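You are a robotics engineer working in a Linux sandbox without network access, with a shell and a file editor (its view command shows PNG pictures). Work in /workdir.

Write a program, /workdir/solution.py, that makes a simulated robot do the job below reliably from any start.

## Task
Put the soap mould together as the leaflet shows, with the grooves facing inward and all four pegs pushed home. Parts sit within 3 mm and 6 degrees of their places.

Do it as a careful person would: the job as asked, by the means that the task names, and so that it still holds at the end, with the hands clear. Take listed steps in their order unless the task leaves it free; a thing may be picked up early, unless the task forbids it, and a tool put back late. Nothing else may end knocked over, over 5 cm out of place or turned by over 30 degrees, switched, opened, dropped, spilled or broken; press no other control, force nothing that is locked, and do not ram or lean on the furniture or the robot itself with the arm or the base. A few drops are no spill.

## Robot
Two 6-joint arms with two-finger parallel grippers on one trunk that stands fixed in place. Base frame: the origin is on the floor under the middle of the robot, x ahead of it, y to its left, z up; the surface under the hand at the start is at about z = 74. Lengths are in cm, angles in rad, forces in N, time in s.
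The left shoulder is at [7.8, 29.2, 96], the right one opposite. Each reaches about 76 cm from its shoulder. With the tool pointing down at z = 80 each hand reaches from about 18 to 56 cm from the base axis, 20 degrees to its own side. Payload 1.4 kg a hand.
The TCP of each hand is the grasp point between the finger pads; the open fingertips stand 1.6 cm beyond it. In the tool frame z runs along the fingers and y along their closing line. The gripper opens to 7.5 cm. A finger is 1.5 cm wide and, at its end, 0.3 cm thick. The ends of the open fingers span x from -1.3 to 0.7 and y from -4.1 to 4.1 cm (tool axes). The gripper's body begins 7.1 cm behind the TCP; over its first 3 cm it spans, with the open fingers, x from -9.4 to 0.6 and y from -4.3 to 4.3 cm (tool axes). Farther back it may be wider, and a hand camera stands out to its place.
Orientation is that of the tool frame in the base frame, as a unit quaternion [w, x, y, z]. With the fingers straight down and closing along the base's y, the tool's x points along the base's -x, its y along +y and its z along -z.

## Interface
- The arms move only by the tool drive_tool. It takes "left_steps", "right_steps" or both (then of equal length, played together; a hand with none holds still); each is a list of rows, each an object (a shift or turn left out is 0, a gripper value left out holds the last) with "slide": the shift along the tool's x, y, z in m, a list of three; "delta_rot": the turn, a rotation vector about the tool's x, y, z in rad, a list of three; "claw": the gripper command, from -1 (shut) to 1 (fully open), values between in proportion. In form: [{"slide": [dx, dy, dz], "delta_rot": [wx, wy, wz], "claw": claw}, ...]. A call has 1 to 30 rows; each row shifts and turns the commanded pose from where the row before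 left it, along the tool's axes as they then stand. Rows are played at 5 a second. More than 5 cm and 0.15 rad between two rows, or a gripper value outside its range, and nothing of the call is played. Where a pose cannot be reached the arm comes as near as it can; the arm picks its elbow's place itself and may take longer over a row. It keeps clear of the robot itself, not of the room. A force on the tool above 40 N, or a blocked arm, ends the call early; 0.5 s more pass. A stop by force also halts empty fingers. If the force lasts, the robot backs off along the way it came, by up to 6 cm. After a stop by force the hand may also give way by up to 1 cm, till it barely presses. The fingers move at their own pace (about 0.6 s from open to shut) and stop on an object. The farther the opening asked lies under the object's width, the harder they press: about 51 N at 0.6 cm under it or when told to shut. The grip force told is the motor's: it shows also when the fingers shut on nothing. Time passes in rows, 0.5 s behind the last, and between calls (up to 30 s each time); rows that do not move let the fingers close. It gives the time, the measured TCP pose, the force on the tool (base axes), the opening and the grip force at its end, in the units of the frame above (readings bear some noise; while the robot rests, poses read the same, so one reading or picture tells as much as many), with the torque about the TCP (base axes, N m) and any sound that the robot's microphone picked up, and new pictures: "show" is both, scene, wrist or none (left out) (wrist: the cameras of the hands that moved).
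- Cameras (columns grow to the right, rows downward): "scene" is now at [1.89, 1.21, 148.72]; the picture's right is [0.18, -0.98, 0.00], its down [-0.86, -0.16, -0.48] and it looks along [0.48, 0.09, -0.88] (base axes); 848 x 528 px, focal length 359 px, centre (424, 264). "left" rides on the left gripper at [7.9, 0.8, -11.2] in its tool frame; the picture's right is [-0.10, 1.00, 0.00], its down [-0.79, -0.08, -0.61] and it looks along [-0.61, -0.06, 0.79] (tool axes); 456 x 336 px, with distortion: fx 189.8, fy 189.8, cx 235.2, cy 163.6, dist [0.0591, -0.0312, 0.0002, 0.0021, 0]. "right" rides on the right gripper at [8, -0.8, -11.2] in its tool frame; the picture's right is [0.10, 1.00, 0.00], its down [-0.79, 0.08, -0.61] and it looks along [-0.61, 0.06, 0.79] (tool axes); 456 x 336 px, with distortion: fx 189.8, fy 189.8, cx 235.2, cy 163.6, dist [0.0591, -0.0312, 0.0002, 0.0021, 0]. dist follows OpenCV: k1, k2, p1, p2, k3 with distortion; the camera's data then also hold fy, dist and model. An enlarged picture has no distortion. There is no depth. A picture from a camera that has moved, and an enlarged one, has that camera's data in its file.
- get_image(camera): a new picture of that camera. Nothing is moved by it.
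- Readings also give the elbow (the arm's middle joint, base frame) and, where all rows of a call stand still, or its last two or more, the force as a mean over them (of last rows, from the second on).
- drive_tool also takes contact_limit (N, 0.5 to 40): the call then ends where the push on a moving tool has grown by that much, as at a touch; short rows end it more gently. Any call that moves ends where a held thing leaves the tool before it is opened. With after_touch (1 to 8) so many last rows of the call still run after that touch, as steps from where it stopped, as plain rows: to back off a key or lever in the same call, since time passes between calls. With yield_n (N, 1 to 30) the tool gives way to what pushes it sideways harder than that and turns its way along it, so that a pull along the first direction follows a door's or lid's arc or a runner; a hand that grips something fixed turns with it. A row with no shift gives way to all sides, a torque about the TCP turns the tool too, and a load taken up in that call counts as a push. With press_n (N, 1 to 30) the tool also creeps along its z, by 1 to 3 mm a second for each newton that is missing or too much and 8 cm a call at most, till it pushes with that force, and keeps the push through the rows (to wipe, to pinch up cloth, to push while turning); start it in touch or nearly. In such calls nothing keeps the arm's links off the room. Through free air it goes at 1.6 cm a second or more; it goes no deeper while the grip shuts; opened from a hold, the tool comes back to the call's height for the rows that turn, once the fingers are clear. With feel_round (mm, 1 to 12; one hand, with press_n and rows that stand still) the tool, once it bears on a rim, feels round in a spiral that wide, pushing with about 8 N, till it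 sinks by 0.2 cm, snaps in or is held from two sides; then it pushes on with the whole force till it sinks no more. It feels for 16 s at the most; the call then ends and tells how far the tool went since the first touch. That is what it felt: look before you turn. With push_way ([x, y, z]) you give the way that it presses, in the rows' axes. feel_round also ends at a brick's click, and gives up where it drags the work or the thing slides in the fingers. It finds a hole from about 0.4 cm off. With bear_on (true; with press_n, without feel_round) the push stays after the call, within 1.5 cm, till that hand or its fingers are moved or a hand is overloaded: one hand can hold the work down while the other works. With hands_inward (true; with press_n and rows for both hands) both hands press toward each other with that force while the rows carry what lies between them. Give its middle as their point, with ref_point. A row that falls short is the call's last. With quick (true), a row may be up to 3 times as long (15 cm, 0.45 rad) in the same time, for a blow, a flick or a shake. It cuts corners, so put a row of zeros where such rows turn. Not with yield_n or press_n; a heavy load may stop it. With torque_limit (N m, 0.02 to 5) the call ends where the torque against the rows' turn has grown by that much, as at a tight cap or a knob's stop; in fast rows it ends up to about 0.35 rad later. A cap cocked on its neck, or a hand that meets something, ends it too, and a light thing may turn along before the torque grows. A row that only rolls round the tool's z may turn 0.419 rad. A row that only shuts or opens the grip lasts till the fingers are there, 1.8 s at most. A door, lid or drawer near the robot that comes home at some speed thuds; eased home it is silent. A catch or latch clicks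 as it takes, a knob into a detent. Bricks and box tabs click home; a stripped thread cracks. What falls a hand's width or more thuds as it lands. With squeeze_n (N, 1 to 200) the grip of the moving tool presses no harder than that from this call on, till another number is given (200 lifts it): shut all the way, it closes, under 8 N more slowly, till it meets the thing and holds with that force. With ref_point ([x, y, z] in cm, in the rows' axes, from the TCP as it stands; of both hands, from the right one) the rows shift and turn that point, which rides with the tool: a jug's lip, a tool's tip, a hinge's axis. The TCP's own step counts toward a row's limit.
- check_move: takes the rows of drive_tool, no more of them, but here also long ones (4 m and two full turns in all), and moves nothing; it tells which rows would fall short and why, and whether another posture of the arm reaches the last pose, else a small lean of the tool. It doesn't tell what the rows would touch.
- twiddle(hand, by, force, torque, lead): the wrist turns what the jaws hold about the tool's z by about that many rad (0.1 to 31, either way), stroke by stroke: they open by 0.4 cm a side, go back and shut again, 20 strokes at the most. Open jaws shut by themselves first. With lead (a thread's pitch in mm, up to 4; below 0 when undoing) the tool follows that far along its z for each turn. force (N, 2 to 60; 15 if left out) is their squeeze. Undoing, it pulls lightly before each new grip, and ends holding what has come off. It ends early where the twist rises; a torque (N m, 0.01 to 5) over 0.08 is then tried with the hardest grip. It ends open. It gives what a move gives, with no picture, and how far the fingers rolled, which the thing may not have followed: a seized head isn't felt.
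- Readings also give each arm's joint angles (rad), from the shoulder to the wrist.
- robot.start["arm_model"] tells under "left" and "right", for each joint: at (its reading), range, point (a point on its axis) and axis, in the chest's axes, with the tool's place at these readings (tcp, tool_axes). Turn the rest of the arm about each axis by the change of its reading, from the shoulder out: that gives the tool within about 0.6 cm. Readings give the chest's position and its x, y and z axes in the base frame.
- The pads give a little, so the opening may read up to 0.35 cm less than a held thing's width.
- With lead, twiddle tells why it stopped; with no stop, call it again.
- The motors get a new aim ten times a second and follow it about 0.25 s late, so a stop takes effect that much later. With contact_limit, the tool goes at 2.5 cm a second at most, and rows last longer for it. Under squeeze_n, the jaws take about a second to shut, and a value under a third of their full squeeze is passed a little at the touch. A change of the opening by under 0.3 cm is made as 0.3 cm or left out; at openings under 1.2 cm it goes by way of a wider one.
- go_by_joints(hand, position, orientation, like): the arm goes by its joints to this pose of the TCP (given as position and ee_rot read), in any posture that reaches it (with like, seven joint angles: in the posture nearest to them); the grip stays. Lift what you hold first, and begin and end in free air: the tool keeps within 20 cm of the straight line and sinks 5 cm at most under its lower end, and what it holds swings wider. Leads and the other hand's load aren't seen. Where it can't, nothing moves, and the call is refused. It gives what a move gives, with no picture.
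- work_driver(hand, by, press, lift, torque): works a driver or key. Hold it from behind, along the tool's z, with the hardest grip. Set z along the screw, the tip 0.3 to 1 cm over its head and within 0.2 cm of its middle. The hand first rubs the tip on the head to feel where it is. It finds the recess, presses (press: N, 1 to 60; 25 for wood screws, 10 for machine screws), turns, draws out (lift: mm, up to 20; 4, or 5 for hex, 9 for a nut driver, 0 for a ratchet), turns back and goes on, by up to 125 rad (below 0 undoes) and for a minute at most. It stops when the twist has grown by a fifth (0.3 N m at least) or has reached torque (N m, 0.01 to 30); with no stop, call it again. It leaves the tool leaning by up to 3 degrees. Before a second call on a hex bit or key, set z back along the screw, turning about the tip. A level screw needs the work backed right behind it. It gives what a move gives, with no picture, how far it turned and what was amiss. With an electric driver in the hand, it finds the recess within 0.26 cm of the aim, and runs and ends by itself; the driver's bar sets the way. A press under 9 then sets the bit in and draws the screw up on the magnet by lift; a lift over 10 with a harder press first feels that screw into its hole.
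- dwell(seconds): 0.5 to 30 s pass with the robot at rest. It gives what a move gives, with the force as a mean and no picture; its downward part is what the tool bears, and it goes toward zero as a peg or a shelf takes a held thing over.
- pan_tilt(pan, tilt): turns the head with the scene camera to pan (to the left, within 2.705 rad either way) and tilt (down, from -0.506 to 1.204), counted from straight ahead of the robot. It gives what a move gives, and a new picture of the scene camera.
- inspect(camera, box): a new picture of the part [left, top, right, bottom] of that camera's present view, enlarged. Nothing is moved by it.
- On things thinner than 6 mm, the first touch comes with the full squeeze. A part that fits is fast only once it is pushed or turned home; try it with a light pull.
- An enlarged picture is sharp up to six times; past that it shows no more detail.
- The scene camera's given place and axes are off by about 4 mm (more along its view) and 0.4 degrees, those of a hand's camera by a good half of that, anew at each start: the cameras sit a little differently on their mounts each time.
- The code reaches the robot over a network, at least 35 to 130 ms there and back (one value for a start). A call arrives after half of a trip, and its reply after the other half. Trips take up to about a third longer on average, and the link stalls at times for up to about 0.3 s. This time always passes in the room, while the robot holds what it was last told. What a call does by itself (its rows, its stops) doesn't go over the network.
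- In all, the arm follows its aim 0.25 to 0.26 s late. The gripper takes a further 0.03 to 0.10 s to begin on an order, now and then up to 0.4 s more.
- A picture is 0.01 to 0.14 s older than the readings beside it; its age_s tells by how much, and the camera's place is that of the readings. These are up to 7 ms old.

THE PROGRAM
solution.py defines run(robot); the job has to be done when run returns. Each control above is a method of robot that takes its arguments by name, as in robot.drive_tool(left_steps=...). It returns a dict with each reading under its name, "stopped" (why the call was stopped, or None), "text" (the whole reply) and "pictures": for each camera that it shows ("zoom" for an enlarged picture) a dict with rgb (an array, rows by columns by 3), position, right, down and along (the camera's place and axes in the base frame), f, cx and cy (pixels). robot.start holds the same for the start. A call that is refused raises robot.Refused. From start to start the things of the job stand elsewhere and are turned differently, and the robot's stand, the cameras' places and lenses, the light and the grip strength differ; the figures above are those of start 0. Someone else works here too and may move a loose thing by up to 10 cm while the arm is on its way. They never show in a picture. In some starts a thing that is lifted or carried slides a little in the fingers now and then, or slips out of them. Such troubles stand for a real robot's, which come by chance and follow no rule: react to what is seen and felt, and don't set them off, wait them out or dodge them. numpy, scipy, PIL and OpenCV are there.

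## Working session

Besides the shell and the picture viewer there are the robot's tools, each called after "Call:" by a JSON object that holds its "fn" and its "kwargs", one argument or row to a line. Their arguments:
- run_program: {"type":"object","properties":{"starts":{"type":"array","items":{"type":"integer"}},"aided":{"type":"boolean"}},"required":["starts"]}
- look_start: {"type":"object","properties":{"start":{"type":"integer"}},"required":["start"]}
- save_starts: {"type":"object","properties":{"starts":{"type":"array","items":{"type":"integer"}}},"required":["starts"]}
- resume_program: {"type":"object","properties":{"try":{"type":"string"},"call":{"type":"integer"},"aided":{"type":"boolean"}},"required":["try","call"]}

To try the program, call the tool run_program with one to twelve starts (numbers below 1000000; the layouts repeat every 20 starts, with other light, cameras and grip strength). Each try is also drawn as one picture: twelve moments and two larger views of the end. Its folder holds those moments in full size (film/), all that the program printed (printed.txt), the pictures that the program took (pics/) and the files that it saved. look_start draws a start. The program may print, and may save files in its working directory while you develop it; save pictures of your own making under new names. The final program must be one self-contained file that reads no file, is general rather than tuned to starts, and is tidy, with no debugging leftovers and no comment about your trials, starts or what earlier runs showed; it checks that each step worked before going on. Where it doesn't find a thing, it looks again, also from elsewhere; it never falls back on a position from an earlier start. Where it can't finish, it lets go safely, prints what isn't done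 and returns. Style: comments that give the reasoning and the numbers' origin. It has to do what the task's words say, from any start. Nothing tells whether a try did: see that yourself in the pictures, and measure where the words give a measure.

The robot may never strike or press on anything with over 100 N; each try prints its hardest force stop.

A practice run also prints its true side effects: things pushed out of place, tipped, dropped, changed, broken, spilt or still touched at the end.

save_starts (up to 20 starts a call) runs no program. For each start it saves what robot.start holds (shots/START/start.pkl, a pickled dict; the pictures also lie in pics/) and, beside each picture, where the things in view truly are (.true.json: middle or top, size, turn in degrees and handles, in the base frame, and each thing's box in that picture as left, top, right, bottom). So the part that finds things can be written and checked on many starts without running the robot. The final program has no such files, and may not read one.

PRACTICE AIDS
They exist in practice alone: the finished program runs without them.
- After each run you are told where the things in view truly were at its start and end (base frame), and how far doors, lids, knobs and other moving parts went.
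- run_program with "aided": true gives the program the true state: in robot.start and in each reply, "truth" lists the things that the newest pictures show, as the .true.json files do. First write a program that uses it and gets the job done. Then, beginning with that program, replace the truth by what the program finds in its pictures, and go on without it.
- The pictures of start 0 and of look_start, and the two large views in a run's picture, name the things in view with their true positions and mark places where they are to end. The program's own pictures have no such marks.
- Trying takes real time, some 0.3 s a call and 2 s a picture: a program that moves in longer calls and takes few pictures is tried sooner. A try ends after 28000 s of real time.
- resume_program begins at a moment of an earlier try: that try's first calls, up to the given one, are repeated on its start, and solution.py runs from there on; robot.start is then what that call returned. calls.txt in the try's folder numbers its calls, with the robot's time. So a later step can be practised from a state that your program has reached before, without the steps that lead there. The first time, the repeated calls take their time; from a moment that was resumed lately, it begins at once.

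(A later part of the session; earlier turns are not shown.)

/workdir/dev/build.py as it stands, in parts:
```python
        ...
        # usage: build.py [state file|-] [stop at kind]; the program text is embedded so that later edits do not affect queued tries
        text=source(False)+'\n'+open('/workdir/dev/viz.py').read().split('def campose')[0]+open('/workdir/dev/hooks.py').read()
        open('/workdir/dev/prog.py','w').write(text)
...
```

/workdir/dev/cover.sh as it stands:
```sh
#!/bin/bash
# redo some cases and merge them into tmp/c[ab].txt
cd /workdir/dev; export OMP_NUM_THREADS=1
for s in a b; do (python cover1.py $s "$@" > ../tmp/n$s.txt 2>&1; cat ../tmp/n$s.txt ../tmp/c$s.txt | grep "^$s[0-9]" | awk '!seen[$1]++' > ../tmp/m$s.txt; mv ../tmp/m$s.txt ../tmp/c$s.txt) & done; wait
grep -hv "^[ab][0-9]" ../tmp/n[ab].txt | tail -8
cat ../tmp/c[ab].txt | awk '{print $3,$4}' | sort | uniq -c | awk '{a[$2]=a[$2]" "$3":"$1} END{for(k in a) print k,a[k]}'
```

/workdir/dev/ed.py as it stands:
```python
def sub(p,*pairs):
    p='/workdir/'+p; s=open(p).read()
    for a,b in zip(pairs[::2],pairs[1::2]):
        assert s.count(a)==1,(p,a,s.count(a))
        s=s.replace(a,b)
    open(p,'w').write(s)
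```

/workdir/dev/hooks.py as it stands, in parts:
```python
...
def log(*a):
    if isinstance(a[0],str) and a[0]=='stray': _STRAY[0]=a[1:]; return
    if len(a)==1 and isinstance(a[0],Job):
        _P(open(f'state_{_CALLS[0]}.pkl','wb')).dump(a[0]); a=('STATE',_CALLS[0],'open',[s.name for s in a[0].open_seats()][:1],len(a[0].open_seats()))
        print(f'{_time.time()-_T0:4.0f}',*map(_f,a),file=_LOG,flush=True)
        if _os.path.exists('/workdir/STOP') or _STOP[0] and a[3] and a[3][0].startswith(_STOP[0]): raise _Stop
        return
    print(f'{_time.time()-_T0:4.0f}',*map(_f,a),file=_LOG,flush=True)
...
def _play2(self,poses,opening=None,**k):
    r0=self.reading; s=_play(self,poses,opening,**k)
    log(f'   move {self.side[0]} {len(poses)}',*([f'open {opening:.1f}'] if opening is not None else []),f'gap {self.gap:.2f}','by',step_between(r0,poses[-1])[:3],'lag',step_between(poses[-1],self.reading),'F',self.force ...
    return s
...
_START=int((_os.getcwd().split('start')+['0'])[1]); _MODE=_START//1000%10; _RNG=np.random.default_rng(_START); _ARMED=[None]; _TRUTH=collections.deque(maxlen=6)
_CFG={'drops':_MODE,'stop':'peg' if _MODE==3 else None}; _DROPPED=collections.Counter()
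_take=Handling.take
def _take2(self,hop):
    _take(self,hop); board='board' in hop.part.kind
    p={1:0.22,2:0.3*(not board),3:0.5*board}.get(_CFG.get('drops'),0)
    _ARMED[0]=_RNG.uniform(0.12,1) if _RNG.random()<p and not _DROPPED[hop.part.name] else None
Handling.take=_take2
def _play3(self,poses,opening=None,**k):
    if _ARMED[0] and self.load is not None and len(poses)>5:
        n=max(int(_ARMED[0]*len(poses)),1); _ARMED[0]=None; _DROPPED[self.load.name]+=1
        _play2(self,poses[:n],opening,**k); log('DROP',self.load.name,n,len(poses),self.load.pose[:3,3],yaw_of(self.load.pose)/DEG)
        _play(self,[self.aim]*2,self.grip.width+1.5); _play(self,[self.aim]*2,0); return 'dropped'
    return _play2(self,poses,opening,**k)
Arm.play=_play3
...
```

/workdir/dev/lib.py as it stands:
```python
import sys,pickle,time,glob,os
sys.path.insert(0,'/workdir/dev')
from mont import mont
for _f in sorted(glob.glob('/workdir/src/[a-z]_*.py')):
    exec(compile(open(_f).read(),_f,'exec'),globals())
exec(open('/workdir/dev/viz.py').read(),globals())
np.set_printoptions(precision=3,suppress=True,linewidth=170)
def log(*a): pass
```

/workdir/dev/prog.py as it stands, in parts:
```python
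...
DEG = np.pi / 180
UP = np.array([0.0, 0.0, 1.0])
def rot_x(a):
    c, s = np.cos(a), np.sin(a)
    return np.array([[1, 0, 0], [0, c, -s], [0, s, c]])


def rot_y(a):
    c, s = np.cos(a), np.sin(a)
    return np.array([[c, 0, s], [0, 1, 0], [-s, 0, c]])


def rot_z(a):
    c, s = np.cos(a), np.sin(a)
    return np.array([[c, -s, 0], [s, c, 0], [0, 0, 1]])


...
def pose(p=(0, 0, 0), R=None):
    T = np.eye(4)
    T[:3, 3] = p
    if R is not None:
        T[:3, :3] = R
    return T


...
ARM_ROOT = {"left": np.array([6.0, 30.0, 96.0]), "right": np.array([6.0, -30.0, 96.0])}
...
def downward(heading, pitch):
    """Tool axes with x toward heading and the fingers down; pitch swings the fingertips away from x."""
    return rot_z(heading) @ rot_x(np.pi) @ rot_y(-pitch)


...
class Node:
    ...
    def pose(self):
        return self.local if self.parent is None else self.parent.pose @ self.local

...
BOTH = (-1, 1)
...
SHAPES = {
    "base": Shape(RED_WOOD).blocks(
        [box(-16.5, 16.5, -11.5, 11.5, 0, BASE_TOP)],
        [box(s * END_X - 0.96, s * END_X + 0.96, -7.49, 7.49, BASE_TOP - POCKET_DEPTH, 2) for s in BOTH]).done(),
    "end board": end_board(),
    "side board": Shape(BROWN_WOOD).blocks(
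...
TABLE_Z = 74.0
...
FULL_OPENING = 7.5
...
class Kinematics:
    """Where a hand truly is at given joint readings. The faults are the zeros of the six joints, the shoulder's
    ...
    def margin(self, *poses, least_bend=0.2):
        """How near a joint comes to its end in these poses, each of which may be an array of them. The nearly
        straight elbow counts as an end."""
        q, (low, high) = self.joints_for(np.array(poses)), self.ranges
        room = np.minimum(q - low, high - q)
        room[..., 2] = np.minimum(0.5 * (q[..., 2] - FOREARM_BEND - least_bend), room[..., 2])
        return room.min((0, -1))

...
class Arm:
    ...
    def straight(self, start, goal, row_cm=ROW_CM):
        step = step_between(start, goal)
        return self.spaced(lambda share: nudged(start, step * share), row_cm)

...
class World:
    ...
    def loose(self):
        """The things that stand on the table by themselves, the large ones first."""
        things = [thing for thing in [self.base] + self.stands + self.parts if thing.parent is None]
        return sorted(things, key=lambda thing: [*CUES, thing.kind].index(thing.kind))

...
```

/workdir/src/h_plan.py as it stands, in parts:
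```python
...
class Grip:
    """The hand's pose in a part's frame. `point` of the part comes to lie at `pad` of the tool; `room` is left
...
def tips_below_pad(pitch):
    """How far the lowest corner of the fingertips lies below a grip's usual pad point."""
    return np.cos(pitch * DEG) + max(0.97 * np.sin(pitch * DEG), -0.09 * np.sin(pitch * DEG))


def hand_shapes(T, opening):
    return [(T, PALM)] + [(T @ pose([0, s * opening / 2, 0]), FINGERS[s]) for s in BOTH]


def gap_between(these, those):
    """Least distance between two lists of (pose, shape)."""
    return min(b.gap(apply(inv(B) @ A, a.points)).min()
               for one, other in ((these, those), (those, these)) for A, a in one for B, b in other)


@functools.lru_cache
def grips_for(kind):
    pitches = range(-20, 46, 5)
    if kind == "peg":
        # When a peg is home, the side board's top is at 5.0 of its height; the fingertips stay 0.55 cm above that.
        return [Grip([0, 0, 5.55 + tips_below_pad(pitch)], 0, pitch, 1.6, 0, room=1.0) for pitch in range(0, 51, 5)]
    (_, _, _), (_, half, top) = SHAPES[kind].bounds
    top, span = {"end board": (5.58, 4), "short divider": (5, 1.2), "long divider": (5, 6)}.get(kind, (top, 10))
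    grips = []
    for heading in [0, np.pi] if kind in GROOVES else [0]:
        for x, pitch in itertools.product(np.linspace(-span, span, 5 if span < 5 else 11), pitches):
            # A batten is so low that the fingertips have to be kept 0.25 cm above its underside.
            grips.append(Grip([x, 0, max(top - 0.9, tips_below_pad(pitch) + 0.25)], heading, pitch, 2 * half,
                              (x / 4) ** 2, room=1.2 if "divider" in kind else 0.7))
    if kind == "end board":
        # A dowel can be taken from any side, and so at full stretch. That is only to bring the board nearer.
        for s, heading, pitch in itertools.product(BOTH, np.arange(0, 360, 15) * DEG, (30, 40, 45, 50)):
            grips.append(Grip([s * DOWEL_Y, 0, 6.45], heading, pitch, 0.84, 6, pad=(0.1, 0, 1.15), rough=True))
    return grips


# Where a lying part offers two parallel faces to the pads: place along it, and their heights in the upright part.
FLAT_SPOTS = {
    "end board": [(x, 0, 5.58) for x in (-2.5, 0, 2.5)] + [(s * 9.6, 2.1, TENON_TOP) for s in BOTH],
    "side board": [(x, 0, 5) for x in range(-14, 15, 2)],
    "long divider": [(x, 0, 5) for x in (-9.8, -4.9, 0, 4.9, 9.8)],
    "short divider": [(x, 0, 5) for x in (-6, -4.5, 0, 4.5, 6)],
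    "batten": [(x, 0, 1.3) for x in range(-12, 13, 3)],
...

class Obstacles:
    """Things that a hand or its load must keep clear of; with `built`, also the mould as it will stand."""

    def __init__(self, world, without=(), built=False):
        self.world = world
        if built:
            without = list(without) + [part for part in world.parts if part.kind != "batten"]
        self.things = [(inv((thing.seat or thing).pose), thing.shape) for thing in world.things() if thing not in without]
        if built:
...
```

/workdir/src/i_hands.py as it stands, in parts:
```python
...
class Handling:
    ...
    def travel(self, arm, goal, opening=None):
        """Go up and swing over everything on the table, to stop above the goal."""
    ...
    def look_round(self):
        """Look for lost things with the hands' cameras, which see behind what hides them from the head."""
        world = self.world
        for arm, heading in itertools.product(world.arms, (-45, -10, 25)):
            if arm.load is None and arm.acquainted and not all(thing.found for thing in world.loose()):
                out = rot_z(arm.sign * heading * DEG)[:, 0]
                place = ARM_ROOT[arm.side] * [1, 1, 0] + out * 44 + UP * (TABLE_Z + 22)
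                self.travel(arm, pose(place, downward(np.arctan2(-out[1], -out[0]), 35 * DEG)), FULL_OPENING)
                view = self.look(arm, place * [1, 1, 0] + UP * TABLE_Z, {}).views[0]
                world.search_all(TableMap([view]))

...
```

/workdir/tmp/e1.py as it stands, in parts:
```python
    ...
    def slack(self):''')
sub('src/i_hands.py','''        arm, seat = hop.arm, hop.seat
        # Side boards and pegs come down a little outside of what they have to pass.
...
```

```bash
cd /workdir; cat > dev/e.py <<'E'
from ed import sub
s=open('/workdir/src/h_plan.py').read()
a=s.index('@functools.lru_cache\ndef flat_grips_for'); b=s.index('class Obstacles')
s=s[:a]+'''@functools.lru_cache
def flat_grips_for(kind, skew, roll):
    """Grips on a part that lies on its side, off square by so many degrees about the upright and about its length."""
    shape, roll, grips = SHAPES[kind], roll * DEG, []
    half = shape.bounds[1, 1]
    if kind == "peg":
        # Its axis lies 0.6 cm above the table, and the fingertips have to reach past that. The head is the last
        # choice, as it is what the other hand needs.
        spots = [([0, 0, z], width, -0.45, (z - 2.5) ** 2, rot_x(roll) @ rot_y(np.pi / 2))
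                 for z, width in ((2, 0.85), (3.2, 0.85), (6.4, 1.6))]
    else:
        # The fingertips keep 0.25 cm above the underside if the higher one then still covers 0.35 cm of the edge.
        spots = [([x, 0, (low + high) / 2], high - low, min(0.25 - half, half - 0.35 - abs(roll) * (high - low) / 2),
                  (x / 5) ** 2, rot_x(roll + face * np.pi / 2)) for face in BOTH for x, low, high in FLAT_SPOTS[kind]]
    for (middle, width, tips, cost, lying), heading, pitch in itertools.product(spots, (0, 180), (-30, -15, 0, 15, 30, 40, 50)):
        grips.append(Grip(middle + lying[2] * (tips + tips_below_pad(pitch)), (heading + skew) * DEG, pitch, width,
                          cost + (pitch / 30 / min(2 * half, width)) ** 2, 0.55, rough=bool(skew or roll), lying=lying))
    return [grip for grip in grips if grip.opening < FULL_OPENING
            and gap_between(hand_shapes(grip.pose, grip.span + 0.5), [(np.eye(4), shape)]) > 0.1]


'''+s[b:]
open('/workdir/src/h_plan.py','w').write(s)
E
cd dev; python e.py; bash cover.sh $(grep -h "NO_\|fetch" ../tmp/c[ab].txt | cut -d' ' -f1); grep -h "NO_" ../tmp/c[ab].txt | awk '{print $3,$4,$1,$NF}' | sort | awk '{k=$1" "$2; a[k]=a[k]" "$3"/"$4} END{for(k in a) print k,a[k]}' | sort; cat ../src/e_survey.py
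```

```text
long_divider  fetch:1 hand0.1:1 hand0.3:18
side_board  NO_room:6 fetch:8 hand-0.1:2 hand0.3:85 route:19
short_divider  NO_room:4 hand-0.1:3 hand0.1:1 hand0.3:32
batten  NO_reach:4 NO_room:3 fetch:1 hand0.3:4 route:8
peg  NO_room:7 fetch:18 hand-0.1:8 hand0.1:1 hand0.3:24 route:2
end_board  NO_reach:2 NO_room:1 fetch:5 hand-0.1:1 hand0.3:83 route:28
batten NO_reach  a132/1s a75/1s b37/1s b94/1s
batten NO_room  a56/3s b18/3s b189/1s
end_board NO_reach  a43/1s b24/1s
end_board NO_room  a21/2s
peg NO_room  a12/2s a13/1s a147/1s b126/1s b165/1s b183/1s b31/1s
short_divider NO_room  a150/1s a17/2s a55/2s b36/2s
side_board NO_room  a124/3s a44/4s a64/4s b106/3s b11/5s b46/3s
# ---------------------------------------------------------------------------
# Searching the table in the pictures of the head camera.
# ---------------------------------------------------------------------------

class Patch:
    """The cells of a map that bear one label. `place` lies in their middle, with x along their `length`."""

    def __init__(self, eye, points, reach, labels, label):
        cells = points[labels == label]
        axes = np.linalg.eigh(np.cov(cells[:, :2].T))[1]
        low, high = np.percentile(cells[:, :2] @ axes, [1, 99], axis=0)
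        self.place = pose([*axes @ (low + high) / 2, cells[0, 2]], rot_z(np.arctan2(axes[1, 1], axes[0, 1])))
        self.length = high[1] - low[1]
        near = np.linalg.norm(points - self.place[:3, 3], axis=1) < 5 + 1.5 * self.length
        self.eye, self.rays, self.reach = eye, unit(points[near] - eye), reach[near]
        self.own, self.stray = labels[near] == label, labels[near] > 0

    def share(self, shape, T):
        """How well the patch and what would show of a shape cover each other (0 to 1)."""
        shows = shape.cast(apply(inv(T), self.eye), self.rays @ T[:3, :3])[0] < self.reach + 0.3
        return (shows & self.stray).sum() / (shows | self.own).sum()

    def aligned(self, shape, T):
        """T slid along the patch, turned and slid across it to where the shape covers it best; an end may be hidden."""
        spare = abs(np.ptp(shape.bounds, axis=0).max() - self.length) / 2 + 1
        for axis, most in (0, spare), (5, 9 * DEG), (1, 0.75), (0, spare / 4):
            moves = (stepped(np.eye(6)[axis] * amount) for amount in np.linspace(-most, most, 7))
            T = max((self.place @ move @ inv(self.place) @ T for move in moves), key=functools.partial(self.share, shape))
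        return T


class TableMap:
    """The head camera's pictures, redrawn as if seen from straight above."""

    PX = 4                                  # pixels per cm
    LOW, HIGH = np.array([12.0, -64.0]), np.array([92.0, 94.0])
    LYING = 1.5                             # about the height of a part that lies on the table

    def __init__(self, views, earlier=None):
        self.views, self.earlier, self.layers = views, earlier, {}
        self.xy = np.stack(np.meshgrid(*[np.arange(a, b, 1 / self.PX) for a, b in zip(self.LOW, self.HIGH)],
                                       indexing="ij"), -1)

    def points(self, height):
        return np.dstack([self.xy, np.full(self.xy.shape[:2], TABLE_Z + height)])

    def tints(self, height):
        """Tints relative to the table top. Faces at this height above it show in their true places."""
        if height not in self.layers:
            points = self.points(height)
            layer, inmost = np.zeros(points.shape, np.float32), np.zeros(points.shape[:2])
            for view in self.views:
                uv = view.pixels(points)[0].astype(np.float32)
                border = np.minimum(uv, view.size - 1 - uv).min(-1)
                use = border > inmost
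                seen = cv2.remap(cv2.GaussianBlur(view.rgb, (0, 0), 1.0), uv, None, cv2.INTER_LINEAR)
                layer[use], inmost[use] = tint_of(seen[use]) - view.table, border[use]
            self.layers[height] = layer
        return self.layers[height]

    def likeness(self, height, material):
        off = (((self.tints(height) - TINTS[material]) / TINT_SPREAD[material]) ** 2).sum(-1)
        return np.exp(-0.25 * off).astype(np.float32)

    def record(self, bodies):
        """The tints seen, and the distance, material and shade of what the known bodies would show there."""
        points, eye = self.points(self.LYING), self.views[0].camera.pose[:3, 3]
        reach, material, _, shade = look_along(eye, unit(points.reshape(-1, 3) - eye), bodies)
        return self.tints(self.LYING), *(a.reshape(points.shape[:2]) for a in (reach, material, shade))

    def patches(self, material, bodies, allowed):
        """The largest patches of a material that neither the known bodies nor the table account for."""
        points = self.points(self.LYING)
        seen, reach, known, shade = self.record(bodies)
        off = [(((seen - TINTS[m] - np.multiply.outer(s, [1, 0, 0])) / TINT_SPREAD[m]) ** 2).sum(-1)
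               for m, s in ((known, shade), (material, 0), (material, WALL_SHADE))]
        unlike = np.minimum(off[1], off[2])
        stray = unlike < np.minimum(off[0] - 0.5, 5)
        if self.earlier is not None:
            # Where nothing known has come or gone since an earlier record, a change tells more than a colour.
            seen_then, reach_then, _, _ = self.earlier
            nearest = np.clip(seen, cv2.erode(seen_then, None), cv2.dilate(seen_then, None))
            changed = np.linalg.norm((seen - nearest) * [1, 3, 2], axis=-1) > 0.15
            stray = np.where(np.isclose(reach, reach_then, atol=0.5), changed & (unlike < np.minimum(off[0] + 2, 8)), stray)
        # A part does not show against its own kind; such cells are bridged, as are grooves and slots across a patch.
        # Slivers along the edges of known things go.
        telling = (known != material) & allowed(points)
        stray = cv2.morphologyEx((stray & telling).astype(np.uint8), cv2.MORPH_OPEN, np.ones((3, 3)))
        bridged = cv2.dilate(stray, np.ones((5, 5))) | cv2.dilate(stray, np.ones((13, 13))) & ~telling
        labels = cv2.connectedComponents(bridged)[1] * stray
        log("stray", stray, labels)
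        eye, sizes = self.views[0].camera.pose[:3, 3], np.bincount(labels.ravel())
        return [Patch(eye, points[telling], reach[telling], labels[telling], k)
                for k in np.argsort(-sizes)[1:4] if sizes[k]]

    @functools.lru_cache(maxsize=8)
    def rectangles(self, length, width, height, material):
        """The likeliest places (x, y, yaw) of a level face of this size and material, best first."""
        layer = np.dstack([self.tints(height) * np.float32([1, 3, 2]), self.likeness(height, material)])
        long, wide = length * self.PX, width * self.PX
        middle = np.array(layer.shape[1::-1]) / 2

        def edges(image, dx, dy):
            square = cv2.transform(cv2.Sobel(image, cv2.CV_32F, dx, dy, scale=0.25) ** 2, np.float32([[1, 1, 1, 0]]))
            return square / (square + 0.2**2)

        def moved(image, dx, dy):
            return cv2.warpAffine(image, np.float32([[1, 0, dx], [0, 1, dy]]), image.shape[::-1])

        found = []
        for yaw in np.arange(0, 180, 2) * DEG:
            # Turned so that the face's length runs along the rows, its sides and ends are sums over boxes.
            R = np.array([[np.sin(yaw), np.cos(yaw)], [np.cos(yaw), -np.sin(yaw)]])
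            size = (2 * abs(R) @ middle).astype(int)
            turned = cv2.warpAffine(layer, np.c_[R, size / 2 - R @ middle], tuple(size))
            ends, sides = edges(turned, 1, 0), edges(turned, 0, 1)
            sides = np.maximum(cv2.blur(sides - 0.5 * ends, (int(long) | 1, 1)), 0)
            ends = cv2.blur(ends, (3, int(wide) | 1))
            score = cv2.blur(turned[..., 3], (int(long) | 1, max(int(wide) - 2, 0) | 1))
            score *= np.sqrt((moved(sides, 0, wide / 2) + 0.05) * (moved(sides, 0, -wide / 2) + 0.05))
            score *= 0.5 + moved(ends, long / 2, 0) + moved(ends, -long / 2, 0)
            peaks = np.argwhere((score == cv2.dilate(score, np.ones((5, 9)))) & (score > 0.05))
            places = ((peaks[:, ::-1] - size / 2) @ R + middle)[:, ::-1] / self.PX + self.LOW
            found += [(s, *p, yaw) for s, p in zip(score[tuple(peaks.T)], places)]
        kept = []
        for _, x, y, yaw in sorted(found, reverse=True):
            place = pose([x, y, TABLE_Z], rot_z(yaw))
            gaps = [abs(apply(inv(other), place[:3, 3])) for other in kept]
            if not any(gap[0] < 2.5 and gap[1] < 0.8 for gap in gaps):
                kept.append(place)
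            if len(kept) == 12:
                break
        return kept
```

```bash
cd /workdir; cat > dev/e.py <<'E'
from ed import sub
sub('src/i_hands.py','''        """Look for lost things with the hands' cameras, which see behind what hides them from the head."""
        world = self.world
        for arm, heading in itertools.product(world.arms, (-45, -10, 25)):
            if arm.load is None and arm.acquainted and not all(thing.found for thing in world.loose()):
                out = rot_z(arm.sign * heading * DEG)[:, 0]
                place = ARM_ROOT[arm.side] * [1, 1, 0] + out * 44 + UP * (TABLE_Z + 22)
                self.travel(arm, pose(place, downward(np.arctan2(-out[1], -out[0]), 35 * DEG)), FULL_OPENING)
''','''        """Look for lost things across the table with the hands' cameras, which so see behind what hides them from the head."""
        world = self.world
        for arm, heading in itertools.product(world.arms, np.array([-20, 10, 40]) * DEG):
            if arm.load is None and arm.acquainted and not all(thing.found for thing in world.loose()):
                place = ARM_ROOT[arm.side] * [1, 1, 0] + rot_z(arm.sign * heading)[:, 0] * 42 + UP * (TABLE_Z + 15)
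                self.travel(arm, pose(place, downward(arm.sign * (heading + np.pi / 2), 0)), FULL_OPENING)
''')
sub('dev/hooks.py','''_CFG={'drops':_MODE,'stop':'peg' if _MODE==3 else None}''','''_CFG={'drops':_MODE,'stop':{3:'peg',4:'peg',5:'long'}.get(_MODE)}''',
'''3:0.5*board}''','''3:0.5*board,4:0.8*board,5:0.7*(not board)}''',
'''_RNG.uniform(0.12,1) if''','''(_RNG.uniform(0.12,1) if _MODE<4 else _RNG.uniform(0.2,0.55)) if''',
'''        _play2(self,poses[:n],opening,**k); log(''','''        _play2(self,poses[:n],opening,**k)
        if _MODE>3: _play2(self,self.straight(self.aim,self.aim@pose(R=rot_x(_RNG.choice(BOTH)*_RNG.uniform(12,28)*DEG))))
        log(''')
E
cd dev; python e.py; python - <<'E'
from lib import *
m=Kinematics('left')
for h in np.array([-20,10,40])*DEG:
    print(m.margin(pose(ARM_ROOT['left']*[1,1,0]+rot_z(h)[:,0]*42+UP*89,downward(h+np.pi/2,0))))
E
OMP_NUM_THREADS=1 timeout 500 python ghost.py 7 "peg 1,62,-36,95,90" 2>&1 | grep -v "divider\|batten" | cut -c1-150; cd ..; python dev/build.py -
```

```text
0.3803614701663438
0.3803614701663438
0.38036147016634425
== layout 7
HOP end board 1 right at 0, heading 180, pitch 10 -> a free place at (33, 6) 8.0 2
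HOP end board 1 left at 0, heading 0, pitch 10 -> end board at (13, 0) 4.0 1
HOP end board 2 right at 0, heading 180, pitch 10 -> end board at (-13, 0) 4.0 1
HOP side board 2 left at 2, heading 180, pitch 0 -> side board at (0, -8) 6.6 1
HOP side board 1 left at -2, heading 180, pitch 30 -> side board at (0, 8) 4.9 1
HOP peg 2 right at 0, heading 0, pitch 50 -> peg at (13, -9) 7.3 1
HOP peg 3 right at 0, heading 0, pitch 30 -> peg at (13, 9) 4.7 1
HOP peg 4 right at 0, heading 0, pitch 20 -> peg at (-13, -9) 4.2 1
HANDOVER peg 1 0.3 right flat at -1, heading 180, pitch 0 -> at 0, heading 0, pitch 10 60.0 0.0 [ 35. -12.  92.] 75.0 45.0
HOP peg 1 left at 0, heading 0, pitch 10 -> peg at (-13, 9) 4.0 1
```

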